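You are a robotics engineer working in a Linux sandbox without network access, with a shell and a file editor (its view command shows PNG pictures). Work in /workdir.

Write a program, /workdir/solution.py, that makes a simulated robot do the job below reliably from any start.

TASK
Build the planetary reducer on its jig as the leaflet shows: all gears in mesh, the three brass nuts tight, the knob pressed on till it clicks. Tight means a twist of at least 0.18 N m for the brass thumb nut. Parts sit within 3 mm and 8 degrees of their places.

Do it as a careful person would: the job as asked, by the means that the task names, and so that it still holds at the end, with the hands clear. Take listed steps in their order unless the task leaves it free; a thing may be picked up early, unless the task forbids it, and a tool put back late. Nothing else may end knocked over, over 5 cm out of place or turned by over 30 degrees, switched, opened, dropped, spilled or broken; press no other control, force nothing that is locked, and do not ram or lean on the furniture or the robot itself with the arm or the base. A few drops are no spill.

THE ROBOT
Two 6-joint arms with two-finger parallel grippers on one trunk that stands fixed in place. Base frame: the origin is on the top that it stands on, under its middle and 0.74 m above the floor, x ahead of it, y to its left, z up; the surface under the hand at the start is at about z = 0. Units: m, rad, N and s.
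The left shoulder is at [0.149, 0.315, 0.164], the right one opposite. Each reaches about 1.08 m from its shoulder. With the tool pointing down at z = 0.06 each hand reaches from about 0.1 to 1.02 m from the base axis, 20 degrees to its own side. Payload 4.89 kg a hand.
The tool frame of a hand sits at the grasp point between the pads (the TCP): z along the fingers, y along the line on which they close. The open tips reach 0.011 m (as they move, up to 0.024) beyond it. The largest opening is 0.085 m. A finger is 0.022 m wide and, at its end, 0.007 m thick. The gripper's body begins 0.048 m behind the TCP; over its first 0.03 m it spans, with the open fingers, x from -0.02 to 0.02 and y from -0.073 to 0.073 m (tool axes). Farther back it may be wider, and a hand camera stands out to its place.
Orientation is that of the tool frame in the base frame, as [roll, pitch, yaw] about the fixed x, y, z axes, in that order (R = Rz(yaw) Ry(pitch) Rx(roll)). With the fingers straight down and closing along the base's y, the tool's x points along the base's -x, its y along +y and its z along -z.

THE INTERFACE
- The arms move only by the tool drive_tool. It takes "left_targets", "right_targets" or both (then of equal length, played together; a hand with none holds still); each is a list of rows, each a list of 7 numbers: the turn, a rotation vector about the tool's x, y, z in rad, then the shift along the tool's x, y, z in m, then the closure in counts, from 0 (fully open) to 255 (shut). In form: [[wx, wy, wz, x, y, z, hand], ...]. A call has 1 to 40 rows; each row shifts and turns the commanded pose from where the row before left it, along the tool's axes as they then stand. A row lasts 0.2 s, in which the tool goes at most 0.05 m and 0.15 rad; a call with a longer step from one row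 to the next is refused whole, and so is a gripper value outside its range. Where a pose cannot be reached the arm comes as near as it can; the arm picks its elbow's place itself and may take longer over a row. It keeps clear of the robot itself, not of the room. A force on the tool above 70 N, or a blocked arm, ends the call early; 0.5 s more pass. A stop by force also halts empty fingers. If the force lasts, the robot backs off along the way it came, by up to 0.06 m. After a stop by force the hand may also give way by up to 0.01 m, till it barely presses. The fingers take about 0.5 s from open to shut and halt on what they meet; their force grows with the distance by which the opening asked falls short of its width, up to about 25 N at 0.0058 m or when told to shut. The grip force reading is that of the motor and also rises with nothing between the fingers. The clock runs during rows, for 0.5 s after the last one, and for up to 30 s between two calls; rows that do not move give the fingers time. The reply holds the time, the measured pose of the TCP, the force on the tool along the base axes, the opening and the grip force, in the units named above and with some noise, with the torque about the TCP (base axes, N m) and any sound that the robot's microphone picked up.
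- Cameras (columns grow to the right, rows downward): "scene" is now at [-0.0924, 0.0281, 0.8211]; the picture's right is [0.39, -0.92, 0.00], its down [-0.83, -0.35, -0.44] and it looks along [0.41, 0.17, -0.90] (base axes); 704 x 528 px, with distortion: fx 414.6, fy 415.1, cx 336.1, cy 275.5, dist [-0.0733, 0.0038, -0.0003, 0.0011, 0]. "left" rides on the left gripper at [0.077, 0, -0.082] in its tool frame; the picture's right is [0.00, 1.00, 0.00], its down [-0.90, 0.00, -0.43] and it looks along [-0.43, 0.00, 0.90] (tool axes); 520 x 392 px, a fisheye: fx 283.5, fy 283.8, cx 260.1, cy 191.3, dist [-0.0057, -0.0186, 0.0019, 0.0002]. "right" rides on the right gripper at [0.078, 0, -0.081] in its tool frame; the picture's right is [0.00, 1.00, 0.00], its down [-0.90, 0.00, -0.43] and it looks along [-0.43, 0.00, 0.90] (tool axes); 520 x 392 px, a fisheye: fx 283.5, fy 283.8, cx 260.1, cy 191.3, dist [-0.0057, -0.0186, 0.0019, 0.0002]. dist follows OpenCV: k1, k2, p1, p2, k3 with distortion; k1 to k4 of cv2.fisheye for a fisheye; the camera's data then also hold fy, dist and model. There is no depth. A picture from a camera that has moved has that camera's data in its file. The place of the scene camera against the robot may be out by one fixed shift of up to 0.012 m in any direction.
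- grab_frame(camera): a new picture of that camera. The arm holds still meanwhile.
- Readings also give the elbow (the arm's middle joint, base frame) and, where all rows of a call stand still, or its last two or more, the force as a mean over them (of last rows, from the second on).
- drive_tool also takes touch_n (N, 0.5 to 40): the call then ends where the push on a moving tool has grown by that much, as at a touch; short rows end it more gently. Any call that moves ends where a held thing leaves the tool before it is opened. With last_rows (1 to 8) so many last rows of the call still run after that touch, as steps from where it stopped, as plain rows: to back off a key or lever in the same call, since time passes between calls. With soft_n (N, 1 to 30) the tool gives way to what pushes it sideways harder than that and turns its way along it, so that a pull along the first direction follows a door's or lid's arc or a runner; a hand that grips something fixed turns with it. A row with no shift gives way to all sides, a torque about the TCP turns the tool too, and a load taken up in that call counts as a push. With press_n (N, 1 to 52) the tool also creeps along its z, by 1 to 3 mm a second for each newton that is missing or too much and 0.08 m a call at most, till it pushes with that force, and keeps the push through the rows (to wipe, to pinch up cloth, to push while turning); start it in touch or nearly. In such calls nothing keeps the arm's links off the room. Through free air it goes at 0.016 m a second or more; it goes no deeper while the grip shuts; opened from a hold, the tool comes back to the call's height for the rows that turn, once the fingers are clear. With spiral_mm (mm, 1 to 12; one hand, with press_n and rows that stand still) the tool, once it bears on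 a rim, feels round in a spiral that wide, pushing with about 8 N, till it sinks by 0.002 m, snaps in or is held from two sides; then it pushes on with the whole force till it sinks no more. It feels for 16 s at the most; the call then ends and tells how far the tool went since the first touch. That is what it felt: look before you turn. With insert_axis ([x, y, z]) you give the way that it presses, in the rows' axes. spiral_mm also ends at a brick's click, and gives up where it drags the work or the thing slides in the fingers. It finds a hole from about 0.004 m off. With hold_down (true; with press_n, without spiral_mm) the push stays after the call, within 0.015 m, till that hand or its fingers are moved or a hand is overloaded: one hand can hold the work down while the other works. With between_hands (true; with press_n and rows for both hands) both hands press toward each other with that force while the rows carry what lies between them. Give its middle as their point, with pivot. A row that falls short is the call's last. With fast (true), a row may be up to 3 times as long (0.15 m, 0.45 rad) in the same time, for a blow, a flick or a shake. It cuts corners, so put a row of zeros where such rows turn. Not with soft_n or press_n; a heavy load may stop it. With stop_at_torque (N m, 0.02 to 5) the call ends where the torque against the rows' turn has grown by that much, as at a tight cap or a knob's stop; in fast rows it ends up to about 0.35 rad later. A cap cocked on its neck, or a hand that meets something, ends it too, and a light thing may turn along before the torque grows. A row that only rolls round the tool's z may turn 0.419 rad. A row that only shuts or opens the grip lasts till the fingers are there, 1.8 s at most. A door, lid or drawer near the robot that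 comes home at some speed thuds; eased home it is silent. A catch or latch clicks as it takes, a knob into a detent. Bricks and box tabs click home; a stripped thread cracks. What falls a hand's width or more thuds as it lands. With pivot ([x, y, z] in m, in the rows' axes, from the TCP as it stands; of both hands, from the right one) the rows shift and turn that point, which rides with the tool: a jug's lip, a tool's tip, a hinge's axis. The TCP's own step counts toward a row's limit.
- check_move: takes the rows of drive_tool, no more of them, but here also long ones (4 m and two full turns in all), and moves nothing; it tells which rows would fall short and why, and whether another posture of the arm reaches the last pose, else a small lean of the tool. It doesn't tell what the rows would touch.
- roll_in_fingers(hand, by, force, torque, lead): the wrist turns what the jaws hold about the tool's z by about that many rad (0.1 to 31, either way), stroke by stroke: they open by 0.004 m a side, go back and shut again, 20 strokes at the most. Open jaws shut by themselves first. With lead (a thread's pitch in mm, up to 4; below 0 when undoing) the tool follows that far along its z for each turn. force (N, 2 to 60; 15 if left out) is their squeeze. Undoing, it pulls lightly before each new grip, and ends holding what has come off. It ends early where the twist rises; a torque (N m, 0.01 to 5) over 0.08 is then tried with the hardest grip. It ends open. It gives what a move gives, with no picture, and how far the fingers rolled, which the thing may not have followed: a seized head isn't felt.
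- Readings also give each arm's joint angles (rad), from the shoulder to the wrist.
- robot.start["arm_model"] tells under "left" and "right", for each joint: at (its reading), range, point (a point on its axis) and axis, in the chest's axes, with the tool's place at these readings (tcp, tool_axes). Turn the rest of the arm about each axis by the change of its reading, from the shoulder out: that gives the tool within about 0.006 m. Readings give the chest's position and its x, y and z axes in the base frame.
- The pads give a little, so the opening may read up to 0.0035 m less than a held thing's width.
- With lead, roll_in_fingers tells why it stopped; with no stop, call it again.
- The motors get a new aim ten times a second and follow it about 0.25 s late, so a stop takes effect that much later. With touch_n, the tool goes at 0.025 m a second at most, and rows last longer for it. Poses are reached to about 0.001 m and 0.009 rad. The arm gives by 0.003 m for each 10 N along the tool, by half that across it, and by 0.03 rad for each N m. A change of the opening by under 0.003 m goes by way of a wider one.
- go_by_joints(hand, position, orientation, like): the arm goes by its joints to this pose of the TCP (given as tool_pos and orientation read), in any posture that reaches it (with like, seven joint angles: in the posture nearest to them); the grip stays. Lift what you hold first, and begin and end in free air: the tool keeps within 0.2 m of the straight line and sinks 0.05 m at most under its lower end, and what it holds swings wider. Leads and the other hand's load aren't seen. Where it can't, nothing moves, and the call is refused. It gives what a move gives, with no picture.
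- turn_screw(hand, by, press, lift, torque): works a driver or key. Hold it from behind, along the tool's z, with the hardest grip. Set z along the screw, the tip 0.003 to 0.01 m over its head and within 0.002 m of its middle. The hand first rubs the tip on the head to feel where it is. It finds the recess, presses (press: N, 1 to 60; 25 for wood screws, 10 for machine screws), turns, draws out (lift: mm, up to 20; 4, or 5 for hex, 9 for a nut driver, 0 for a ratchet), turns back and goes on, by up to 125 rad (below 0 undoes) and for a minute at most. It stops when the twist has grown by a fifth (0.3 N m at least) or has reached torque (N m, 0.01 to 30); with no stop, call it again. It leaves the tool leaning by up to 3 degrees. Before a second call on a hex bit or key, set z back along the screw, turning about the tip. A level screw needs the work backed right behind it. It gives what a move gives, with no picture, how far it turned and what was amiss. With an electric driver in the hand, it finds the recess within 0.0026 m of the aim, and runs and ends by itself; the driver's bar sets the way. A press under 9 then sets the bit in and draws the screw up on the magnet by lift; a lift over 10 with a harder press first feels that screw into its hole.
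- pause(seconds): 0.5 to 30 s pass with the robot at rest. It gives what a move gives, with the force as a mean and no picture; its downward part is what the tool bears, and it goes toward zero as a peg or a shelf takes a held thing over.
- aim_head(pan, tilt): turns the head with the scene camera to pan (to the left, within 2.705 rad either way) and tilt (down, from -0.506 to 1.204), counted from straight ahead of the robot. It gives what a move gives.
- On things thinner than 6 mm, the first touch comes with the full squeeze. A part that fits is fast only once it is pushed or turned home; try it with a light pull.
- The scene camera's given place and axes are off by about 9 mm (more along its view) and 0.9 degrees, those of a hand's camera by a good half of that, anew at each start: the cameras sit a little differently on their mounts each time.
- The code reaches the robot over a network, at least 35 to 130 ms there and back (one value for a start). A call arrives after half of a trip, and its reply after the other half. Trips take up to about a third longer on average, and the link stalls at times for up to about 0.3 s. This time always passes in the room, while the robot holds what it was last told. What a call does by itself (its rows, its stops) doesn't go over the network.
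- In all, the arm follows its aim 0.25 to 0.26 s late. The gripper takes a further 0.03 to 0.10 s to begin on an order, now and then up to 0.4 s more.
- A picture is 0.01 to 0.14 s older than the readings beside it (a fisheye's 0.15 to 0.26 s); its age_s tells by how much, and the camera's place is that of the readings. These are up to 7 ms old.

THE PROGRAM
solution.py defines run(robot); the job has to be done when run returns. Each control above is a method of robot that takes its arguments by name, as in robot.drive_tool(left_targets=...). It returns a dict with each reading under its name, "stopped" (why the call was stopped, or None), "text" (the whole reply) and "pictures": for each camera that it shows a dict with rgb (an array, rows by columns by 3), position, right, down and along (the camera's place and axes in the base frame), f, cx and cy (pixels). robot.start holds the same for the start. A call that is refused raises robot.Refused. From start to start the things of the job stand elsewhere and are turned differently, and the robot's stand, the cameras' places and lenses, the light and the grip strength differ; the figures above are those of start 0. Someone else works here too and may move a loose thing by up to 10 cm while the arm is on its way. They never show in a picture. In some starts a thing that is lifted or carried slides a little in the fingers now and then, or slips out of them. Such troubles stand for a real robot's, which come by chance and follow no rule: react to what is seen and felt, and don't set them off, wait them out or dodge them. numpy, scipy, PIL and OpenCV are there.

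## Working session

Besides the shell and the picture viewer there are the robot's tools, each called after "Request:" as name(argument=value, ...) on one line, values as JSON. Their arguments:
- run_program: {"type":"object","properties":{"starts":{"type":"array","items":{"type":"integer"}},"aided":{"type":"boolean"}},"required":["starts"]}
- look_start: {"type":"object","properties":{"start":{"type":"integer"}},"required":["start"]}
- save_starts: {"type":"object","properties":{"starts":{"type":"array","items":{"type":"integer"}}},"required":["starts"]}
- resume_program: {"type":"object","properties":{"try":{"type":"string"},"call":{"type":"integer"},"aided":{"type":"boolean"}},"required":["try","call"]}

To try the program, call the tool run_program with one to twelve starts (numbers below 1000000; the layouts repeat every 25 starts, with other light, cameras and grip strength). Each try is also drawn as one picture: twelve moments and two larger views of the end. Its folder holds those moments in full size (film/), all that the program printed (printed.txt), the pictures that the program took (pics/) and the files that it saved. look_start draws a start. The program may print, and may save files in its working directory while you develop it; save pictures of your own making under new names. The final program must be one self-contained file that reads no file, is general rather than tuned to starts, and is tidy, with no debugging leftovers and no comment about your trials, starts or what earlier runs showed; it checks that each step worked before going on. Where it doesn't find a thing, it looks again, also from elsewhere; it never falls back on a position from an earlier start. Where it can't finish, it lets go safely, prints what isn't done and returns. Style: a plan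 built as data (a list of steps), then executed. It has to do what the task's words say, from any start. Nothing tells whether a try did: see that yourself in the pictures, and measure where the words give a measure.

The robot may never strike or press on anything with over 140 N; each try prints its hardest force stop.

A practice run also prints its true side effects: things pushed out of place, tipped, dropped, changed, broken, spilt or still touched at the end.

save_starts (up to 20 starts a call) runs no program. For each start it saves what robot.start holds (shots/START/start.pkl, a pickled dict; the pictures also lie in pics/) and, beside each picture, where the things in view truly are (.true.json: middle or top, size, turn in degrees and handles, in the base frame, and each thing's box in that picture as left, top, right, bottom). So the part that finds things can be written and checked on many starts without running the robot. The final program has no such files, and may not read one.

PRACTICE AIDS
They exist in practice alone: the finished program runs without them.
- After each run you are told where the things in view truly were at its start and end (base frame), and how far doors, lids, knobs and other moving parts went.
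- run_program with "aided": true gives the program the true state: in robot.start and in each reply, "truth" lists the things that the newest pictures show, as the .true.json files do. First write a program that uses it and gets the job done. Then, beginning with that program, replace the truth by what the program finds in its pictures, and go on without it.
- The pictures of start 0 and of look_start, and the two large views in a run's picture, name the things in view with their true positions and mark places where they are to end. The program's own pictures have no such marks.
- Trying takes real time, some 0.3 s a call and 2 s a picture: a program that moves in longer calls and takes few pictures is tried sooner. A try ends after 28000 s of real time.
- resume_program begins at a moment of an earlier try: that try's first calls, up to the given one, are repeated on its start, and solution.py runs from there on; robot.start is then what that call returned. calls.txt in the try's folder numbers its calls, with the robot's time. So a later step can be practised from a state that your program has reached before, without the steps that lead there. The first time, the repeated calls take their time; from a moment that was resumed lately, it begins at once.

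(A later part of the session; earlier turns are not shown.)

```bash
cd /workdir; cat dev/src/8_build.py
```

```text
# ---------------------------------------------------------------- building

@dataclass
class Step:
    """One part of the leaflet: where it goes and how.

    on names what places it round the jig's axis; number counts the stud or pin.
    seat is the height of its underside when home, entry that at which it first meets the stack.
    The fingers push it to within short of home; finish names what is done then.
    """
    kind: str
    on: str
    seat: float
    entry: float
    number: int = 0
    push: float = 3.0
    finish: str = "release"
    short: float = 0.0012


PLAN = [
    Step("housing", "studs", 0.014, STUD_TOP),
    Step("bearing", "axis", 0.018, 0.0245, push=8),
    Step("output carrier", "axis", 0.0098, 0.0315, push=8),
    Step("ring", "studs", 0.031, STUD_TOP),
    *[Step("planet", "pin", 0.0372, 0.050, number, 6, "push_home", 0.0075) for number in range(3)],
    Step("middle carrier", "planets", 0.0372, 0.0492, push=6),
    Step("ring", "studs", 0.050, STUD_TOP),
    *[Step("planet", "pin", 0.0562, 0.069, number, 6, "push_home", 0.0075) for number in range(3)],
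    Step("sun", "planets", 0.0562, 0.0682, push=6),
    Step("cover", "studs", 0.069, 0.0895, push=2),
    *[Step("nut", "stud", 0.077, STUD_TOP, number, 4, "screw_down", 0.0088) for number in range(3)],
    Step("knob", "axis", 0.0792, 0.0895, push=6, finish="click_on", short=0.006),
]
NUT_TORQUES = (0.27, 0.27, 0.27, 0.27, 0.22)  # N m; 0.18 counts as tight, and the last is for fingers that slide
NUT_PITCH = 1.0  # mm
SEATED = 0.0018
ON_STACK = np.array([0.001, 0.001, 0.0002, 0.004, 0.004, 0.1])
CENTRED = ("housing", "bearing", "output carrier", "middle carrier", "sun")


def offsets(twists):
    """Small (x, y, twist) offsets from a seat, in notches and degrees, the nearest first."""
    trials = [(x, y, twist) for x in range(-2, 3) for y in range(-2, 3) for twist in twists]
    return sorted(trials, key=lambda trial: np.hypot(np.hypot(*trial[:2]), trial[2] / 12))[1:]


NUDGES, TWISTS = offsets([0])[:12], offsets([0, 4, -4, 8, -8, 12, -12, 16])[:32]


class Builder(Handler):
    """Carries out the steps.  upset says that something may have knocked the stack's gears round."""

    def __init__(self, robot):
        super().__init__(robot)
        self.to_do, self.upset = list(PLAN), False

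    def topmost(self, kind):
        """The index in the stack of the last part of this kind."""
        return max(index for index, (other, _) in enumerate(self.bench.stack) if kind in other)

    def carrier_turn(self):
        """How far the topmost carrier's pins are turned from the studs."""
        return wrap(self.bench.stack[self.topmost("carrier")][1].yaw - self.bench.jig.yaw, TAU / 3)

    def seats(self, step):
        """All poses in which the part is home."""
        middle, yaw = self.bench.jig.p, self.bench.jig.yaw
        if step.on == "stud":
            middle = middle + STUD_RADIUS * heading(yaw + THIRDS[step.number])
        elif step.on != "studs":
            middle = np.mean([pose.p for kind, pose in self.bench.stack if kind in CENTRED][-3:], axis=0)
        if step.on == "pin":
            middle = middle + PIN_RADIUS * heading(yaw + THIRDS[step.number] + self.carrier_turn())
            yaw += TOOTH / 2 - 2 * self.carrier_turn()
        elif step.on == "planets":
            planets = [pose for _, pose in self.bench.stack[-3:]]
            middle = np.mean([middle] + [planet.p for planet in planets], axis=0)
            teeth = [2 * np.arctan2(*(planet.p - middle)[1::-1]) - planet.yaw + TOOTH / 2 - yaw for planet in planets]
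            yaw += np.angle(np.exp(1j * np.array(teeth) * TAU / TOOTH).sum()) * TOOTH / TAU
        period = SHAPES[step.kind].period or TAU / 12
        return [Pose.level(*middle[:2], step.seat, yaw + turn) for turn in np.arange(0, TAU - 0.01, period)]

    def fetch(self, step):
        """Takes a part for this step into the right hand, by a hold that suits its seat."""
        for _ in range(5):
            part, best_merit, best = self.find(step.kind), 0.0, None
            for hold in self.holds(self.right, part, GRIPS[step.kind]) if part.pose.tilt < 0.1 else []:
                if hold.merit > best_merit + 0.0005:
                    at_seat, _ = self.best_seat(self.right, step.kind, hold.pose.inverse(), self.seats(step))
                    merit = min(hold.merit, at_seat)
                    if merit > best_merit:
                        best_merit, best = merit, hold
            note("hold merit", best_merit)  # DEV
            if best:
                if self.pick(self.right, part, best):
                    return
                self.set_down(self.right)
            else:
                self.relay(part)
        raise Trouble(f"no hold on the {step.kind} suits its seat")

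    def present(self, step):
        """Brings the part over its seat and measures it there; returns the seat."""
        arm = self.right
        _, seat = self.best_seat(arm, step.kind, self.held, self.seats(step))
        if not seat:
            raise Trouble(f"the hand has no room at the seat of the {step.kind}")
        over = seat.at_height(max(STUD_TOP, self.bench.stack_top) + 0.02)
        arm.go(over @ self.held.inverse(), [seat @ self.held.inverse()], self.bench.jig)
        if not self.measure(arm):
            raise Trouble(f"the {step.kind} has slid in the fingers")
        return seat

    def height(self):
        """Of the held part's underside."""
        return (self.right.at @ self.held).p[2]

    def sink(self, force, floor):
        """Lets the part sink under a light push till it stops or its underside is down to the floor."""
        self.right.press(force, floor + self.right.at.p[2] - self.height())
        note("pressed", self.height() * 1000, self.right.force)  # DEV

    def feel_for(self, seat, trials, force):
        """Tries small (x, y, twist) offsets from the seat under a light push; returns the one that lets the part on."""
        arm, top = self.right, self.height()
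        for x, y, twist in trials:
            trial = seat.shifted([x * NOTCH, y * NOTCH, 0]).spun(np.radians(twist))
            goal = trial.at_height(self.height()) @ self.held.inverse()
            goal.p[:] = arm.aim.p + np.round((goal.p - arm.aim.p) / NOTCH) * NOTCH * [1, 1, 0]
            arm.play(line(arm.aim, goal, turn=0.06) + [goal] * 2, press_n=force)
            note("felt", x, y, twist, self.height() * 1000, arm.force, arm.torque)  # DEV
            if self.height() < top - 0.001:
                return trial
        return None

    def insert(self, step, seat):
        """Lowers the part till it is as far in as the fingers can take it; returns its seat as felt, or None."""
        arm = self.right
        arm.settle(seat.at_height(step.entry + 0.002) @ self.held.inverse(), self.held.p)
        note("aimed", ((arm.at @ self.held).p - seat.p) * 1000, np.degrees(wrap((arm.at @ self.held).yaw - seat.yaw)))  # DEV
        for _ in range(4):
            self.check_grip(arm)
            self.sink(min(step.push, 3), step.seat - 0.003)
            if self.height() > step.seat + step.short and step.push > 3:
                self.sink(step.push, step.seat - 0.003)
            self.check_grip(arm)
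            if self.height() > step.seat + step.short:
                self.measure(arm)
            if self.height() < step.seat - 0.002:
                return None
            if self.height() < step.seat + step.short:
                note("in", ((arm.at @ self.held).p - seat.p) * 1000, np.degrees(wrap((arm.at @ self.held).yaw - seat.yaw)))  # DEV
                return seat
            seat = self.feel_for(seat, TWISTS if step.on in ("pin", "planets") else NUDGES, min(step.push, 4))
            if not seat:
                break
        return None

    def put_in(self, step):
        """Fetches a part and puts it in, measuring it anew if it does not go; returns its seat."""
        if step.on == "planets" or step.on == "pin" and self.upset:
            self.review_gears(step)
        self.fetch(step)
        self.right.clicked = False
        for _ in range(2):
            seat = self.insert(step, self.present(step))
            if seat:
                return seat
            self.draw_out(self.right)
        raise Trouble(f"the {step.kind} does not go in")

    def look_at_seat(self, step, yaw=None):
        target = self.seats(step)[0].at_height(step.entry).p
        return self.look_at(target, SHAPES[step.kind].radius, 0.17, [self.right], yaw, self.bench.jig)[1]

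    def review(self, view, index, trials, span):
        """The pose of a part of the stack as the picture shows it, near one of the trials; else the pose it had."""
        kind, pose = self.bench.stack[index]
        others = [thing for thing in self.bench.built() if thing[1] is not pose]
        found = refit(view, kind, trials, span, ON_STACK, others)
        note("review", kind, found.support, (found.pose.p - pose.p) * 1000, np.degrees(wrap(found.pose.yaw - pose.yaw, SHAPES[kind].period)))  # DEV
        return Pose.level(*found.pose.p[:2], pose.p[2], found.pose.yaw) if found.support > RECOGNISED else pose

    def review_carrier(self, view):
        """Looks how far the topmost carrier has turned, by its last planet or else by its pins."""
        def rolled(index, turn):
            kind, pose = stack[index]
            return pose.spun(turn, axis).spun(-3 * turn * (kind == "planet"))

        stack, first = self.bench.stack, self.topmost("carrier")
        axis, gears = stack[first][1].p, [index for index in range(first, len(stack)) if stack[index][0] != "ring"]
        kind, was = stack[gears[-1]]
        now = self.review(view, gears[-1], [rolled(gears[-1], turn) for turn in np.linspace(-1, 1, 61)], 0.001)
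        turn = now.yaw - was.yaw
        if kind == "planet":
            turn = np.angle(complex(*(now.p - axis)[:2]) / complex(*(was.p - axis)[:2]))
        note("carrier rolled", np.degrees(wrap(turn)))  # DEV
        for index in gears if abs(wrap(turn)) > 0.04 else []:
            stack[index] = stack[index][0], rolled(index, wrap(turn))

    def review_gears(self, step):
        """Looks how the gears stand that this one is to mesh with, for they turn easily."""
        stack, view = self.bench.stack, self.look_at_seat(step)
        self.review_carrier(view)
        self.upset = False
        for index in (-3, -2, -1) if step.on == "planets" else ():
            stack[index] = "planet", self.review(view, index, spins(SHAPES["planet"], stack[index][1]), 0.003)
        note("sun seat", (self.seats(step)[0].p - self.bench.jig.p) * 1000, np.degrees([self.seats(step)[0].yaw - self.bench.jig.yaw, wrap(4 * self.carrier_turn(), TOOTH)]))  # DEV

    def fallen_in(self, step):
        """The seat of a part that has dropped into its place, or toward it; None if it is not there."""
        shape, seat, view = SHAPES[step.kind], self.seats(step)[0], self.look_at_seat(step)
        fits = [self.fit_on_stack(view, step.kind, seat.at_height(z))
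                for z in np.arange(step.seat, step.entry + 0.003, 0.003)]
        note("fallen in", np.array([f.support for f in fits]))  # DEV
        found = likeliest(fits)
        if found.support < RECOGNISED:
            return None
        hold = Pose((shape.height + tip_reach(0)) * UP + self.probe(step), pointing_down(TAU / 6 + TAU / 4))
        _, seat = self.best_seat(self.right, step.kind, hold.inverse(), self.seats(step))
        if not seat:
            return None
        self.right.set_opening(0)
        self.right.go(seat.at_height(max(STUD_TOP, found.pose.p[2]) + 0.01) @ hold, ignore=self.bench.jig)
        return seat if self.feel_top(step, seat, 3, found.pose.p[2] - step.seat) > -0.003 else None

    def probe(self, step):
        """Where on the part, in its frame, the fingertips press: between two ears, or in the middle."""
        return 0.039 * heading(TAU / 6) * (step.on == "studs")

    def feel_top(self, step, seat, force, above):
        """Presses the shut fingertips on a part that stands about so far above its seat; returns how far it does."""
        arm, probe = self.right, self.probe(step)
        home = step.seat + SHAPES[step.kind].top_near(probe) + tip_reach(0)
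        place = seat.apply(probe) + (step.on == "pin") * (self.bench.jig.p - seat.p) / 8
        if arm.opening:
            arm.rise(home + above + 0.005 - arm.at.p[2])
            arm.set_opening(0)
        arm.settle(Pose(place, arm.aim.R).at_height(home + above + 0.002), within=0.001)
        arm.press(force, home - 0.004)
        above = arm.at.p[2] - home
        note("top", above * 1000, arm.force)  # DEV
        arm.rise(0.002 + GIVE * force)
        return above

    def release(self, step, seat):
        if self.holder:
            self.let_go(self.right)
        else:
            self.push_home(step, seat)

    def loosen_hold(self, step):
        """Lets go of the part, if it is held; returns how far above its seat it may stand."""
        if not self.holder:
            return step.short
        above = self.height() - step.seat
        self.let_go(self.right)
        return above

    def push_home(self, step, seat):
        """Lets the part slide on and presses it with the fingertips, as they cannot follow a planet into its ring."""
        above = self.loosen_hold(step)
        for force in (5, 10, 20):
            above = self.feel_top(step, seat, force, above)
            if above < 0.001:
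                break
        if abs(above) > SEATED:
            raise Trouble(f"the {step.kind} stands {1000 * above:.1f} mm from its seat")

    def roll(self, by, **options):
        """Turns the nut between the fingers; tells whether the twist rose to the torque asked for."""
        arm = self.right
        arm.read(arm.robot.roll_in_fingers(hand=arm.name, by=by, lead=float(np.sign(by)) * NUT_PITCH, **options))
        arm.aim, arm.opening = arm.at, arm.width
        note("rolled", arm.at.p[2] * 1000)  # DEV
        return "rose to the torque" in arm.said

    def screw_down(self, step, seat):
        """Runs the nut down till it takes the torque, and feels whether it is then on the cover."""
        arm, grip = self.right, GRIPS[step.kind]
        home = Pose(seat.p + (grip.tip + tip_reach(grip.width)) * UP, arm.aim.R)
        above, tight = step.short, False
        for _ in range(4):
            if not self.holder:
                above = self.feel_top(step, seat, 3, above)
                if tight and abs(above) < SEATED:
                    return
                if above < -SEATED:
                    break
                arm.set_opening(grip.clear)
                arm.settle(Pose(home.p + above * UP, arm.aim.R))
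            arm.cargo, self.held, self.holder = arm.cargo[:0], None, None
            if tight:
                self.roll(-3.0)
            for torque in NUT_TORQUES:
                tight = self.roll(31.0, torque=torque)
                if tight or arm.at.p[2] < home.p[2] - 0.002:
                    break
            above = step.short
        raise Trouble("the nut does not screw down tight")

    def click_on(self, step, seat):
        """Presses ever harder till the click is heard, and feels whether the knob is then all the way down."""
        arm = self.right
        if self.holder:
            self.sink(10, step.seat - 0.003)
        above = self.loosen_hold(step)
        for force in (5, 20, 40):
            above = self.feel_top(step, seat, force, above)
            if arm.clicked and abs(above) < SEATED:
                return
        raise Trouble("the knob does not click home")

    def fit_on_stack(self, view, kind, pose):
        try:
            return fit([view], SHAPES[kind], pose, ON_STACK, self.bench.built())
        except Trouble:
            return Fit(pose, 0.0)

    def check(self, step, seat):
        """Looks at the part just put in and adds it to the stack."""
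        arm = self.right
        arm.rise(max(0.135, step.seat + 0.075) - arm.at.p[2])
        arm.set_opening(GRIPS[step.kind].clear)
        result = self.fit_on_stack(arm.look(), step.kind, seat)
        if result.support < RECOGNISED:
            note("weak check", result.support)  # DEV
            result = likeliest([result, self.fit_on_stack(self.look_at_seat(step, arm.aim.yaw), step.kind, seat)])
        if result.support < RECOGNISED - 0.1:
            raise Trouble(f"the {step.kind} is not seen in its place")
        note("check", result.support, (result.pose.p - seat.p) * 1000, np.degrees([result.pose.tilt, wrap(result.pose.yaw - seat.yaw)]))  # DEV
        pose = Pose.level(*result.pose.p[:2], step.seat, result.pose.yaw)
        if step.kind == "planet":
            index = self.topmost("carrier")
            turn = -wrap(pose.yaw - self.bench.jig.yaw - TOOTH / 2 + 2 * self.carrier_turn(), TOOTH) / 2
            self.bench.stack[index] = self.bench.stack[index][0], self.bench.stack[index][1].spun(turn)
            note("carrier turn", np.degrees(self.carrier_turn()))  # DEV
        self.bench.stack.append((step.kind, pose))

    def take_up(self, step, may_press):
        """After a trouble: returns the seat if the part is out of the hand and in its place; else clears it away."""
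        self.empty_hands()
        if self.astray is None:
            return None
        self.upset = True
        seat = may_press and self.bench.jig_gap(self.astray) < 0.03 and self.fallen_in(step)
        if seat or self.retrieve(step.kind):
            return seat
        if not self.holder and self.astray is not None:
            if self.bench.jig_gap(self.astray) > 0.03:  # it is not in the way, and is looked for like any other
                self.astray = None
                return None
            if step.kind in ("planet", "sun") and norm((self.astray - self.bench.jig.p)[:2]) < 0.03:
                raise Trapped(f"the {step.kind} is trapped in the ring")
        raise Trouble(f"the {step.kind} is not back on the bench")

    def carry_out(self, step):
        """Does one step, and after a trouble takes it up again from what is then seen."""
        presses = 0
        for attempt in range(10):
            try:
                seat = attempt and self.take_up(step, may_press=presses < 2)
                presses = presses + 1 if seat else 0
                seat = seat or self.put_in(step)
                self.astray = seat.p
                getattr(self, step.finish)(step, seat)
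                self.check(step, seat)
                self.astray = None
                return
            except (Missing, Trapped):
                raise
            except MISHAPS as trouble:
                print(f"{step.kind}: {trouble}")
                note("TROUBLE", trouble, "" if isinstance(trouble, Trouble) else traceback.format_exc())  # DEV
        raise Trouble(f"the {step.kind} could not be put in")

    def take_apart(self):
        """Frees a trapped gear: the ring round it, then the gear, then that ring's planets go back to the bench."""
        def take_off(index):
            part = Part(*stack.pop(index), known=True)
            self.bench.confirm(part)
            return self.retrieve(part.kind, part, tries=6)

        stack, ring = self.bench.stack, self.topmost("ring")
        kind, place, self.to_do = self.to_do[0].kind, self.astray, PLAN[ring:]
        if take_off(ring):
            self.astray = place
            if self.retrieve(kind, tries=6) and all(take_off(-1) for _ in stack[ring:]):
                return
        raise Trouble("the stage could not be taken apart")

    def build(self):
        """Goes through the plan, and back to the last ring if a gear gets trapped in it."""
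        for _ in range(5):
            try:
                while self.to_do:
                    k = len(PLAN) - len(self.to_do); checkpoint((self, k), k); note("STEP", k, self.to_do[0].kind)  # DEV
                    self.carry_out(self.to_do[0])
                    self.to_do.pop(0)
                return
            except Trapped as trouble:
                print(f"Taking the last stage apart: {trouble}.")
                note("TROUBLE apart")  # DEV
                self.take_apart()
        raise Trouble("gears keep getting trapped")

    def stand_clear(self):
        """Sets down what is held and takes the hands away from the work."""
        try:
            self.empty_hands()
        except Trouble:
            if self.holder:
                self.holder.move(self.holder.aim.at_height(0), step=0.004, touch_n=3, **STEADY)
                self.let_go(self.holder)
        for arm in (self.right, self.left):
            try:
                arm.park()
            except Blocked:
                arm.rise(0.05)


def run(robot):
    robot = begin(robot)  # DEV
    builder = Builder(robot)
    if STATE: builder = resumed(); builder.survey = lambda: None  # DEV
    try:
        builder.survey()
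        builder.__dict__.pop("survey", None)  # DEV
        builder.build()
        print("The reducer is built.")
        dev_end(builder)  # DEV
    except (*MISHAPS, robot.Refused) as trouble:
        note("GAVE UP", trouble, traceback.format_exc())  # DEV
        print(f"Stopped: {trouble}.  Not done: {', '.join(step.kind for step in builder.to_do)}.")
    try:
        builder.stand_clear()
    except MISHAPS as trouble:
        print(f"The hands could not be taken clear: {trouble}.")
```

```bash
cd /workdir; cat dev/lg; awk '/STEP 12/{p=1} p' runs/037_start38/log.txt | cut -c1-190 | head -220
```

```text
#!/bin/bash
# lg [run-prefix] [from-pattern] [maxlines]: compact log
d=$(ls -d /workdir/runs/${1:-0}* | tail -1); sed -n "/${2:-.}/,\$p" $d/log.txt | grep -v ' pic ' | sed 's/  */ /g; s/{right: /{/; s/o\[-\?1[78][0-9.]* /o[/; s/soft_n: 20/S/; s/touch_n: /t/; s/press_n: /P/' | head -${3:-60} | cut -c1-${4:-230}
   # STEP 12 sun
482 t1040.8  {right: 6} p[311.4 346.7 148.5] o[180.0 -0.1 -135.1] F[0.3 0.13 -0.1] T[0.01 0.0 -0.02] w0.0359 
483 pic right
   # review planet 0.92 [-0.0416 -0.0249 -0.0073] -0.09
   # carrier rolled -0.04
   # review planet 0.85 [0.79 1.1  0.04] -5.97
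   # review planet 0.91 [0.6931 0.7196 0.04  ] 4.84
   # review planet 0.92 [-0.0416 -0.0249 -0.0073] -0.09
   # sun seat [ 1.32  0.28 56.2 ] [-12.13 -12.  ]
484 t1044.1  {right: 10} p[393.7 280.0 87.8] o[180.0 -0.1 -135.1] F[-0.01 -0.12 -0.2] T[0.01 -0.01 0.0] w0.0359 
485 pic right
   # examine nut 1. [0.3765 0.2639 0.    ] {'nut': 0.53, 'sun': 0.63} [0.3773 0.2634 0.    ] [12.47  0.  ]
   # hold merit 0.01
486 t1047.4  {right: 1} p[393.7 280.0 87.9] o[180.0 -0.1 -135.1] F[-0.34 0.01 -0.17] T[0.04 0.0 0.04] w0.02 
487 t1050.7  {right: 13} p[376.9 262.5 83.3] o[179.9 0.0 162.4] F[0.2 -0.09 0.05] T[-0.01 0.0 -0.02] w0.02 
488 pic right
   # examine sun 1. [0.3773 0.2634 0.    ] {'sun': 0.73} [0.3772 0.2639 0.    ] [-17.21   0.  ]
   # check 489 right 'every row is in reach'
490 t1053.4  {right: 8 touch_n: 6 soft_n: 20} p[377.5 262.9 58.4] o[-180.0 0.0 162.4] F[0.6 -0.2 -0.7] T[0.0 0.04 -0.02] w0.02 
491 t1055.4  {right: 7 touch_n: 4 soft_n: 20} p[377.6 264.2 38.4] o[-180.0 0.0 162.4] F[-0.2 0.2 0.5] T[-0.01 -0.04 0.0] w0.02 
492 t1056.4  {right: 1} p[377.6 264.2 38.5] o[179.9 0.0 162.9] F[-0.19 0.02 0.32] T[0.03 -0.03 0.01] w0.0104 
   # grip sun 0.01 [ 0.33 -0.96 38.5 ] [ 0.    0.   38.79]
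493 t1057.9  {right: 4 soft_n: 20} p[377.6 264.2 68.6] o[180.0 0.0 162.9] F[-0.3 0.0 -0.8] T[-0.01 0.04 0.02] w0.0104 
494 t1058.9  {right: 2} p[377.6 264.3 68.4] o[180.0 0.0 162.9] F[0.07 0.25 -0.54] T[0.02 0.01 -0.01] w0.0104 
495 pic right
   # in hand 0.74 0.74 True [-0.4174 -0.3025  0.0372] [-0.0095 -0.0839  0.2607]
496 t1064.1  {right: 19} p[294.6 330.5 144.0] o[-179.9 -0.2 -132.2] F[0.06 0.13 -0.23] T[0.02 0.0 -0.03] w0.0104 
497 pic right
   # in hand 0.66 0.65 True [0.5811 0.2129 0.0459] [-0.0298 -0.0783  0.642 ]
498 t1067.1  {right: 10 touch_n: 6 soft_n: 20} p[294.5 330.7 108.6] o[-179.9 -0.2 -131.2] F[0.3 0.7 0.3] T[0.0 0.0 -0.04] w0.0104 
   # aimed [-0.07 -0.07 13.82] -0.
499 t1070.5  {right: 14 press_n: 3} p[294.5 330.8 94.2] o[180.0 -0.2 -131.2] F[-0.05 -0.1 0.35] T[-0.02 0.05 -0.01] w0.0104 
500 t1072.0  {right: 3 press_n: 3} p[294.5 330.8 94.2] o[180.0 -0.2 -131.2] F[-0.45 -0.87 2.88] T[-0.03 0.0 0.02] w0.0104 
   # pressed 55.62 [ 0.4 -1.2  3.1]
   # in [-0.1379  0.0811 -0.5801] -0.
501 t1073.0  {right: 1} p[294.8 331.0 92.8] o[180.0 -0.2 -131.2] F[-0.02 0.08 0.64] T[0.0 0.04 -0.03] w0.0197 
502 t1074.8  {right: 6 soft_n: 20} p[294.4 330.8 135.3] o[180.0 -0.2 -131.2] F[0.0 0.3 -0.7] T[0.01 0.01 0.0] w0.0197 
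503 t1075.6  {right: 1} p[294.3 330.7 134.9] o[180.0 -0.2 -131.2] F[-0.54 0.09 0.08] T[0.02 0.02 -0.03] w0.0197 
504 pic right
   # check 0.65 [-0.121   0.158   0.0102] [0.0138 0.2118]
   # checkpoint 13 real 2005 cpu 144
   # STEP 13 cover
505 t1079.9  {right: 17} p[229.1 -75.5 83.8] o[-180.0 0.0 -135.0] F[0.0 -0.79 0.35] T[0.0 0.01 -0.02] w0.0197 
506 pic right
   # examine cover 1. [ 0.2121 -0.0918  0.    ] {'cover': 0.96} [ 0.2143 -0.0926  0.    ] [12.86  0.  ]
   # hold merit 0.01
507 t1084.6  {right: 1} p[229.1 -75.4 83.8] o[-180.0 0.0 -135.0] F[0.04 -0.16 0.0] T[0.0 -0.01 0.03] w0.0294 
508 t1086.8  {right: 8} p[196.6 -146.7 69.9] o[179.9 -0.3 -107.2] F[-0.05 -0.32 0.06] T[0.01 -0.01 0.02] w0.0294 
509 pic right
   # examine cover 1. [ 0.2143 -0.0926  0.    ] {'cover': 0.85} [ 0.2138 -0.0924  0.    ] [13.17  0.  ]
   # check 510 right 'every row is in reach'
511 t1090.8  {right: 11 touch_n: 6 soft_n: 20} p[197.8 -146.9 34.2] o[179.9 -0.3 -107.2] F[0.6 0.0 0.3] T[-0.01 0.03 0.02] w0.0294 
512 t1092.3  {right: 4 touch_n: 4 soft_n: 20} p[198.0 -146.9 25.0] o[179.9 -0.3 -107.2] F[-0.1 0.0 -0.6] T[0.0 -0.01 0.01] w0.0294 
513 t1093.3  {right: 1} p[198.0 -146.9 25.1] o[179.8 -0.3 -106.7] F[0.0 -0.21 0.18] T[0.03 0.0 0.0] w0.0178 
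   # grip cover 0.02 [-56.36   0.43  24.82] [-56.     0.    24.99]
514 t1094.8  {right: 4 soft_n: 20} p[198.0 -147.0 54.8] o[179.8 -0.3 -106.7] F[0.6 -0.8 -0.7] T[-0.03 0.03 0.0] w0.0178 
515 t1095.8  {right: 2} p[198.1 -146.9 54.7] o[179.9 -0.3 -106.7] F[0.09 0.16 -0.7] T[-0.05 0.02 0.01] w0.0178 
516 pic right
   # in hand 0.65 0.65 True [-0.366  -0.0037  0.1502] [-0.07  1.19  0.26]
517 t1100.3  {right: 17} p[265.0 280.8 132.4] o[-180.0 0.8 -119.7] F[-0.07 0.66 -0.54] T[-0.03 0.0 -0.03] w0.0178 
518 pic right
   # in hand 0.61 0.58 True [-11.78  -0.67   8.73] [-0.96 -1.75  1.05]
   # TROUBLE the cover has slid in the fingers 
519 t1102.5  {right: 1 soft_n: 20 touch_n: 14} p[265.6 281.3 137.7] o[-180.0 0.9 -119.7] F[-0.4 -0.1 -0.6] T[-0.02 -0.01 -0.03] w0.0178 
520 t1106.4  {right: 16} p[325.0 91.9 80.8] o[-179.2 -1.1 -119.7] F[-0.13 -0.11 -0.99] T[-0.03 0.03 0.02] w0.0178 
521 pic right
   # in hand 0.56 0.53 False [-10.51  -0.36   8.3 ] [-0.71 -3.42 -5.08]
522 t1110.6  {right: 12 touch_n: 4 soft_n: 20} p[324.7 92.6 39.9] o[-179.2 -1.1 -119.7] F[0.2 0.5 -0.2] T[-0.04 0.03 0.01] w0.0178 
523 t1114.0  {right: 14 touch_n: 2.5 soft_n: 20} p[324.8 93.4 27.5] o[-179.2 -1.0 -119.7] F[0.8 -0.7 -0.3] T[-0.03 0.02 0.0] w0.0178 
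524 t1115.0  {right: 1} p[324.9 93.4 27.5] o[-179.2 -1.0 -119.7] F[-0.13 0.16 -0.3] T[0.0 0.01 0.01] w0.0298 
525 t1116.9  {right: 6 soft_n: 20} p[325.2 94.7 72.2] o[-179.2 -1.0 -119.7] F[-0.3 -0.1 -0.8] T[0.0 0.02 0.0] w0.0298 
526 t1119.0  {right: 7} p[376.7 167.6 83.2] o[179.9 -0.3 -135.1] F[0.36 0.05 0.19] T[0.0 -0.02 -0.01] w0.0298 
527 pic right
   # examine cover 1. [0.36  0.152 0.   ] {'cover': 0.96} [0.3531 0.1421 0.    ] [0.1224 0.    ]
   # hold merit 0.01
528 t1122.8  {right: 1} p[376.6 167.6 83.2] o[179.9 -0.3 -135.1] F[-0.09 0.31 0.05] T[0.01 -0.01 -0.01] w0.0298 
529 t1125.6  {right: 11} p[324.6 92.6 70.0] o[-179.9 0.0 -120.1] F[0.21 -0.01 -0.31] T[0.02 0.03 -0.01] w0.0298 
530 pic right
   # examine cover 1. [0.3531 0.1421 0.    ] {'cover': 0.87} [0.3534 0.1425 0.    ] [0.2838 0.    ]
   # check 531 right 'every row is in reach'
532 t1129.4  {right: 11 touch_n: 6 soft_n: 20} p[324.9 94.4 33.9] o[-179.9 0.0 -120.1] F[0.6 0.2 0.0] T[-0.01 0.0 0.01] w0.0298 
533 t1130.8  {right: 4 touch_n: 4 soft_n: 20} p[326.1 92.9 24.5] o[-179.9 0.0 -120.1] F[0.7 -0.3 0.1] T[0.01 -0.01 -0.05] w0.0298 
534 t1131.8  {right: 1} p[326.1 92.9 24.6] o[-179.9 -0.1 -119.5] F[0.07 -0.16 0.31] T[0.0 0.02 -0.01] w0.018 
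   # grip cover 0.02 [-56.24   0.54  24.49] [-56.     0.    24.99]
535 t1133.3  {right: 4 soft_n: 20} p[326.3 93.2 54.6] o[-179.9 -0.1 -119.6] F[0.1 0.9 0.0] T[-0.04 -0.01 0.03] w0.018 
536 t1134.3  {right: 2} p[326.4 93.2 54.5] o[-179.9 -0.1 -119.6] F[0.09 0.24 -0.61] T[0.0 0.01 -0.02] w0.018 
537 pic right
   # in hand 0.66 0.66 True [-0.2301 -0.0726  0.2045] [-0.0011  0.7902  0.2227]
538 t1136.7  {right: 17} p[326.9 97.1 150.7] o[-180.0 0.0 -119.6] F[-0.3 -0.3 0.1] T[0.02 0.01 0.0] w0.0 stopped in row 7: the held thing left the tool
   # TROUBLE the part slipped out of the fingers 
539 t1137.9  {right: 1} p[326.5 96.3 151.5] o[-179.9 0.0 -119.6] F[-0.11 0.19 -0.21] T[-0.02 0.03 -0.01] w0.03 
540 t1139.8  {right: 6} p[348.1 129.9 203.6] o[180.0 -0.5 -112.6] F[-0.06 0.05 -0.07] T[0.02 -0.03 -0.02] w0.03 
541 pic right
   # astray [0.355  0.1466 0.126 ] [([0.355, 0.144], 1.0)]
542 t1142.6  {right: 8} p[354.1 141.6 104.7] o[179.8 16.5 -112.5] F[-0.3 -0.23 -0.12] T[0.01 -0.02 0.0] w0.03 
543 pic right
544 t1147.3  {right: 19} p[356.5 143.5 104.4] o[179.1 17.5 -0.4] F[0.08 -0.14 -0.05] T[0.04 0.04 0.04] w0.03 
545 pic right
546 t1155.0  {right: 34} p[353.9 143.7 104.4] o[-179.6 17.1 135.3] F[-0.13 0.04 0.03] T[-0.02 0.0 0.01] w0.03 
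547 pic right
   # candidate 0.79 [ 0.3554  0.1438 -0.0001] [-0. -0.  1.] 0.
   # located cover [0.3553, 0.1443, 0.0] 0.04 0.06 0.79 [ 0.3554  0.1438 -0.0001] [-0. -0.  1.]
548 t1161.6  {right: 7} p[371.7 125.6 84.4] o[-179.5 0.2 135.1] F[0.03 0.18 0.19] T[-0.03 0.01 0.03] w0.03 
549 pic right
   # examine cover 1. [ 0.3554  0.1438 -0.0001] {'cover': 0.95} [0.3556 0.1438 0.    ] [0.5564 0.    ]
   # hold merit 0.01
550 t1163.3  {right: 1} p[371.7 125.6 84.4] o[-179.5 0.2 135.1] F[-0.13 0.15 0.22] T[-0.02 -0.03 -0.02] w0.03 
551 t1165.3  {right: 7} p[326.4 190.3 69.7] o[-179.3 0.4 120.7] F[-0.13 0.14 -0.13] T[0.0 0.0 -0.01] w0.03 
552 pic right
   # examine cover 1. [0.3556 0.1438 0.    ] {'cover': 0.79} [0.3554 0.1436 0.    ] [0.1929 0.    ]
   # check 553 right 'every row is in reach'
554 t1169.2  {right: 11 touch_n: 6 soft_n: 20} p[327.8 191.6 33.7] o[179.8 0.2 120.2] F[0.5 0.1 -0.2] T[0.01 0.02 -0.03] w0.03 
555 t1170.6  {right: 4 touch_n: 4 soft_n: 20} p[326.2 191.6 24.6] o[179.8 0.2 120.2] F[-0.4 0.4 -0.3] T[-0.03 0.01 -0.02] w0.03 
556 t1171.7  {right: 2 touch_n: 4 soft_n: 20} p[327.8 191.5 24.5] o[179.8 0.2 120.2] F[-1.4 0.2 0.3] T[0.02 0.03 0.0] w0.03 
557 t1172.7  {right: 1} p[327.8 191.4 24.4] o[180.0 -0.3 120.2] F[-0.13 -0.07 -0.02] T[-0.01 0.01 -0.02] w0.0182 
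   # grip cover 0.02 [-55.65  -0.59  24.12] [-56.     0.    24.99]
558 t1174.2  {right: 4 soft_n: 20} p[327.7 191.4 54.4] o[179.9 -0.4 120.2] F[0.3 -1.1 -0.3] T[0.05 0.02 -0.06] w0.0182 
559 t1175.2  {right: 2} p[327.8 191.3 54.9] o[-180.0 -0.4 120.2] F[-0.02 -0.07 -0.57] T[0.04 0.03 -0.01] w0.0182 
560 pic right
   # in hand 0.6 0.56 False [-1.71  0.2   1.54] [-0.234   0.587  -0.5673]
561 t1178.0  {right: 5} p[331.8 199.6 69.9] o[-180.0 -0.4 120.2] F[-0.32 0.07 -0.73] T[0.04 0.05 0.01] w0.0182 
562 pic right
   # in hand 0.62 0.61 True [-3.67 -0.65  3.73] [-0.91 -0.47  0.64]
563 t1181.7  {right: 11 touch_n: 4 soft_n: 20} p[330.8 202.5 33.4] o[179.9 -0.4 120.2] F[-0.5 1.0 -0.2] T[0.02 0.04 0.0] w0.0182 
564 t1184.8  {right: 13 touch_n: 2.5 soft_n: 20} p[331.2 203.0 24.1] o[179.9 -0.3 120.2] F[0.4 0.1 0.9] T[-0.11 0.03 0.0] w0.0182 stopped in row 13: touch
565 t1185.8  {right: 1} p[331.2 203.0 24.1] o[179.9 -0.3 120.1] F[0.32 -0.2 0.26] T[0.0 0.0 -0.04] w0.03 
566 t1187.6  {right: 6 soft_n: 20} p[331.0 202.7 69.8] o[179.9 -0.3 120.2] F[-0.3 0.6 0.4] T[0.01 0.02 0.02] w0.03 
567 t1189.8  {right: 7} p[376.9 135.0 83.7] o[180.0 0.1 134.9] F[0.01 -0.29 -0.06] T[0.01 -0.01 0.05] w0.03 
568 pic right
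   # examine cover 1. [0.36  0.152 0.   ] {'cover': 0.96} [0.3594 0.1552 0.    ] [0.3361 0.    ]
   # hold merit 0.01
569 t1193.4  {right: 1} p[376.9 135.0 83.7] o[180.0 0.1 134.9] F[0.18 0.04 0.49] T[0.0 0.01 -0.01] w0.03 
570 t1196.3  {right: 11} p[330.9 203.7 69.8] o[179.9 0.0 120.4] F[0.17 0.08 -0.29] T[-0.01 -0.02 -0.03] w0.03 
571 pic right
   # examine cover 1. [0.3594 0.1552 0.    ] {'cover': 0.79} [0.3593 0.1553 0.    ] [0.3116 0.    ]
   # check 572 right 'every row is in reach'
573 t1200.1  {right: 11 touch_n: 6 soft_n: 20} p[330.9 202.0 33.3] o[179.9 0.0 120.4] F[0.6 1.2 0.2] T[0.0 -0.01 0.01] w0.03 
574 t1201.5  {right: 4 touch_n: 4 soft_n: 20} p[330.7 202.6 25.0] o[179.9 0.0 120.4] F[-0.4 0.9 -1.0] T[-0.01 0.01 -0.01] w0.03 
575 t1202.6  {right: 1} p[330.7 202.6 25.0] o[179.9 0.0 120.4] F[0.06 -0.1 0.57] T[0.03 0.01 -0.03] w0.0183 
   # grip cover 0.02 [-55.58   0.31  25.  ] [-56.     0.    24.99]
576 t1204.0  {right: 4 soft_n: 20} p[330.4 202.7 55.1] o[179.9 -0.1 120.4] F[-0.3 -0.2 -0.8] T[0.04 0.04 -0.01] w0.0183 
577 t1205.0  {right: 2} p[330.5 202.8 55.1] o[179.9 -0.1 120.4] F[-0.13 0.08 -0.37] T[0.05 0.02 0.01] w0.0183 
578 pic right
   # in hand 0.63 0.65 True [-1.    0.42  0.06] [ 0.0158  0.1871 -0.8342]
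579 t1211.7  {right: 27} p[263.7 281.3 133.3] o[179.8 0.2 -121.0] F[-0.08 0.11 -0.65] T[-0.06 0.0 -0.03] w0.0183 
580 pic right
   # in hand 0.68 0.56 True [-5.43 -0.17  3.63] [-0.0632  0.7116  0.2622]
581 t1214.5  {right: 5 touch_n: 6 soft_n: 20} p[261.6 275.9 120.1] o[-179.9 1.0 -120.5] F[-0.3 0.1 -0.1] T[-0.03 0.03 -0.01] w0.0183 
582 t1215.5  {right: 2 touch_n: 6 soft_n: 20} p[261.7 276.0 118.8] o[-179.9 1.0 -120.5] F[0.4 -1.0 -0.7] T[-0.05 0.02 0.02] w0.0183 
   # aimed [ 0.28  0.03 22.23] 0.09
583 t1220.1  {right: 20 press_n: 2} p[261.6 276.3 110.3] o[-179.9 1.2 -120.5] F[-0.07 -0.27 0.41] T[0.01 -0.04 -0.01] w0.0183 
584 t1224.7  {right: 20 press_n: 2} p[261.6 276.4 110.3] o[-179.9 1.1 -120.5] F[-0.08 -0.29 1.49] T[0.0 -0.05 0.0] w0.0183 
   # pressed 82.8 [ 0.2 -1.6  2.1]
585 pic right
   # in hand 0.64 0.71 True [-0.7185  0.096   0.0054] [-0.0056  0.1791 -0.0041]
586 t1226.4  {right: 3 press_n: 2} p[260.0 274.7 110.1] o[-179.9 1.1 -120.5] F[0.3 -0.13 1.33] T[0.02 -0.02 -0.02] w0.0183 
   # felt -1 0 0 82.6 [ 0.2 -0.6  1.2] [ 0.02 -0.02 -0.02]
587 t1227.6  {right: 3 press_n: 2} p[260.7 275.6 110.2] o[-179.9 1.1 -120.5] F[-0.35 -0.02 1.03] T[0.02 -0.01 -0.02] w0.0183 
   # felt 0 -1 0 82.7 [-0.2  0.4  1.2] [ 0.02 -0.01 -0.02]
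588 t1228.8  {right: 3 press_n: 2} p[260.9 276.3 110.2] o[-179.9 1.1 -120.5] F[-0.33 -0.2 1.18] T[0.01 -0.05 0.03] w0.0183 
   # felt 0 1 0 82.7 [-0.5 -0.7  1. ] [ 0.01 -0.05  0.03]
589 t1230.1  {right: 3 press_n: 2} p[262.1 275.1 110.2] o[-179.9 1.1 -120.4] F[-0.59 -0.09 0.92] T[0.01 0.02 -0.03] w0.0183 
   # felt 1 0 0 82.7 [-0.3  0.3 -0.1] [ 0.01  0.02 -0.03]
590 t1231.3  {right: 3 press_n: 2} p[259.8 274.0 110.2] o[-179.9 1.1 -120.5] F[0.12 -0.15 0.87] T[0.03 0.01 -0.01] w0.0183 
   # felt -1 -1 0 82.7 [ 0.2 -0.7 -1. ] [ 0.03  0.01 -0.01]
591 t1232.5  {right: 3 press_n: 2} p[260.2 276.1 110.3] o[-179.9 1.1 -120.5] F[-0.35 -0.5 1.47] T[-0.01 0.02 -0.01] w0.0183 
   # felt -1 1 0 82.8 [0.  0.3 0.3] [-0.01  0.02 -0.01]
592 t1233.7  {right: 3 press_n: 2} p[261.8 274.4 110.2] o[-179.9 1.1 -120.5] F[-0.13 -0.26 1.79] T[0.03 -0.03 -0.01] w0.0183 
   # felt 1 -1 0 82.7 [-1.   0.9  2.1] [ 0.03 -0.03 -0.01]
593 t1235.0  {right: 3 press_n: 2} p[262.1 276.3 110.3] o[-179.9 1.1 -120.5] F[-0.02 -0.07 1.31] T[0.02 0.01 -0.01] w0.0183 
   # felt 1 1 0 82.8 [-0.2  0.2 -0.2] [ 0.02  0.01 -0.01]
594 t1236.2  {right: 3 press_n: 2} p[258.6 275.0 110.0] o[-179.9 1.1 -120.5] F[0.53 -0.15 0.81] T[0.03 -0.05 -0.01] w0.0183 
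   # felt -2 0 0 82.5 [-0.4 -1.   0.7] [ 0.03 -0.05 -0.01]
595 t1237.4  {right: 3 press_n: 2} p[260.7 272.9 110.3] o[-179.9 1.1 -120.4] F[-0.05 0.11 0.97] T[0.04 0.01 0.03] w0.0183 
   # felt 0 -2 0 82.8 [-0.1  0.8 -0.5] [0.04 0.01 0.03]
596 t1238.7  {right: 3 press_n: 2} p[261.6 277.4 110.4] o[-179.9 1.1 -120.5] F[-0.02 0.05 1.04] T[-0.01 0.0 0.0] w0.0183 
   # felt 0 2 0 82.9 [ 0.3 -0.2  1.1] [-0.01  0.    0.  ]
597 t1239.9  {right: 3 press_n: 2} p[262.0 274.5 110.1] o[-179.9 1.1 -120.4] F[-0.26 0.21 0.96] T[0.02 0.0 0.04] w0.0183 
   # felt 2 0 0 82.6 [-0.3 -0.3  0.6] [0.02 0.   0.04]
598 t1241.4  {right: 3 soft_n: 20 touch_n: 14} p[261.7 274.8 130.5] o[-179.9 1.0 -120.5] F[-1.2 -0.4 -1.6] T[-0.05 0.02 0.0] w0.0183 
599 t1243.1  {right: 5} p[262.3 275.6 135.5] o[-179.9 1.0 -120.5] F[-0.17 -0.26 -0.77] T[0.0 0.03 0.01] w0.0183 
600 pic right
   # in hand 0.6 0.64 True [-0.445  -0.0236  0.0523] [0.0037 0.2088 0.3173]
601 t1245.5  {right: 6 touch_n: 6 soft_n: 20} p[260.9 275.4 119.0] o[-179.9 1.0 -120.5] F[-0.6 -0.1 -1.2] T[-0.01 -0.02 0.0] w0.0183 
   # aimed [ 0.01  0.47 22.4 ] -0.22
602 t1250.2  {right: 20 press_n: 2} p[260.6 275.4 110.3] o[-179.9 1.1 -120.5] F[0.03 -0.02 0.38] T[0.02 -0.05 -0.01] w0.0182 
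603 t1254.8  {right: 20 press_n: 2} p[260.5 275.4 110.3] o[-179.9 1.1 -120.5] F[0.0 -0.16 1.35] T[0.0 0.03 0.02] w0.0182 
   # pressed 82.76 [-1.  -0.4 -0.2]
604 pic right
   # in hand 0.71 0.73 True [ 0.3734 -0.0715  0.042 ] [-0.0148  0.1469 -0.3274]
605 t1256.5  {right: 3 press_n: 2} p[259.1 275.3 110.3] o[-179.9 1.1 -120.5] F[0.65 0.14 1.57] T[0.03 -0.02 -0.02] w0.0182 
   # felt -1 0 0 82.71 [ 0.2 -0.2  0.2] [ 0.03 -0.02 -0.02]
606 t1257.7  {right: 3 press_n: 2} p[261.8 274.6 110.1] o[-179.9 1.1 -120.4] F[-0.17 -0.35 2.0] T[0.01 -0.03 0.03] w0.0182 
   # felt 0 -1 0 82.51 [-0.2  0.2  2.7] [ 0.01 -0.03  0.03]
607 t1259.0  {right: 3 press_n: 2} p[260.6 275.9 110.1] o[-179.9 1.1 -120.5] F[-0.05 -0.63 1.93] T[0.01 -0.01 0.0] w0.0182 
   # felt 0 1 0 82.51 [-0.5 -0.8  2.1] [ 0.01 -0.01  0.  ]
608 t1260.2  {right: 3 press_n: 2} p[260.9 275.6 110.2] o[-179.9 1.1 -120.5] F[-0.47 0.13 1.93] T[0.02 0.0 -0.01] w0.0182 
   # felt 1 0 0 82.61 [-0.6  0.1  3. ] [ 0.02  0.   -0.01]
609 t1261.4  {right: 3 press_n: 2} p[260.6 274.5 110.2] o[-179.9 1.1 -120.5] F[0.09 -0.11 1.48] T[0.01 0.0 -0.02] w0.0182 
   # felt -1 -1 0 82.61 [ 0.3 -0.7  3.1] [ 0.01  0.   -0.02]
610 t1262.6  {right: 3 press_n: 2} p[259.0 276.2 110.3] o[-179.9 1.1 -120.5] F[0.38 -0.65 1.03] T[0.01 -0.01 -0.01] w0.0182 
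   # felt -1 1 0 82.71 [-0.9 -0.4  0.3] [ 0.01 -0.01 -0.01]
611 t1263.8  {right: 3 press_n: 2} p[262.8 273.7 110.3] o[-179.9 1.1 -120.4] F[-0.07 0.2 1.05] T[-0.01 -0.04 0.06] w0.0182 
   # felt 1 -1 0 82.71 [-0.8  0.   0.8] [-0.01 -0.04  0.06]
612 t1265.1  {right: 3 press_n: 2} p[261.8 276.4 110.3] o[-179.9 1.1 -120.5] F[0.35 -0.14 1.91] T[0.02 0.01 0.0] w0.0182 
   # felt 1 1 0 82.71 [-0.7  0.   0.6] [0.02 0.01 0.  ]
613 t1266.3  {right: 3 press_n: 2} p[258.2 274.7 110.0] o[-179.9 1.1 -120.5] F[-0.03 0.0 1.85] T[-0.03 -0.04 -0.02] w0.0182 
   # felt -2 0 0 82.41 [-0.9  0.7  2.3] [-0.03 -0.04 -0.02]
614 t1267.7  {right: 3 press_n: 2} p[261.1 273.1 110.1] o[-179.9 1.1 -120.4] F[-0.14 -0.37 1.67] T[0.02 0.01 0.01] w0.0182 
   # felt 0 -2 0 82.51 [ 0.  -0.3  2.4] [0.02 0.01 0.01]
615 t1268.9  {right: 3 press_n: 2} p[262.2 276.8 110.3] o[-179.9 1.1 -120.5] F[-0.37 -0.7 1.59] T[-0.02 0.0 0.02] w0.0182 
   # felt 0 2 0 82.71 [ 0.4 -1.4  2.4] [-0.02  0.    0.02]
616 t1270.1  {right: 3 press_n: 2} p[262.5 274.5 110.3] o[-179.9 1.1 -120.5] F[-0.47 -0.08 1.57] T[0.0 0.03 0.03] w0.0182 
   # felt 2 0 0 82.71 [-0.3  1.   2.2] [0.   0.03 0.03]
617 t1271.5  {right: 3 soft_n: 20 touch_n: 14} p[262.9 275.0 130.1] o[-179.9 1.0 -120.5] F[-0.2 -0.8 -0.2] T[-0.05 0.01 -0.01] w0.0182 
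   # TROUBLE the cover does not go in 
618 t1272.4  {right: 1 soft_n: 20 touch_n: 14} p[262.7 274.9 131.8] o[-179.9 1.0 -120.5] F[-0.2 -0.5 -1.0] T[-0.04 0.03 -0.01] w0.0182 
619 t1276.2  {right: 15} p[327.0 97.0 72.2] o[179.9 1.3 -120.4] F[0.11 0.09 -0.95] T[-0.04 0.03 -0.01] w0.0182 
620 pic right
   # in hand 0.6 0.65 True [-0.6202  0.2067 -0.0346] [-0.0279  0.0267 -0.1466]
```

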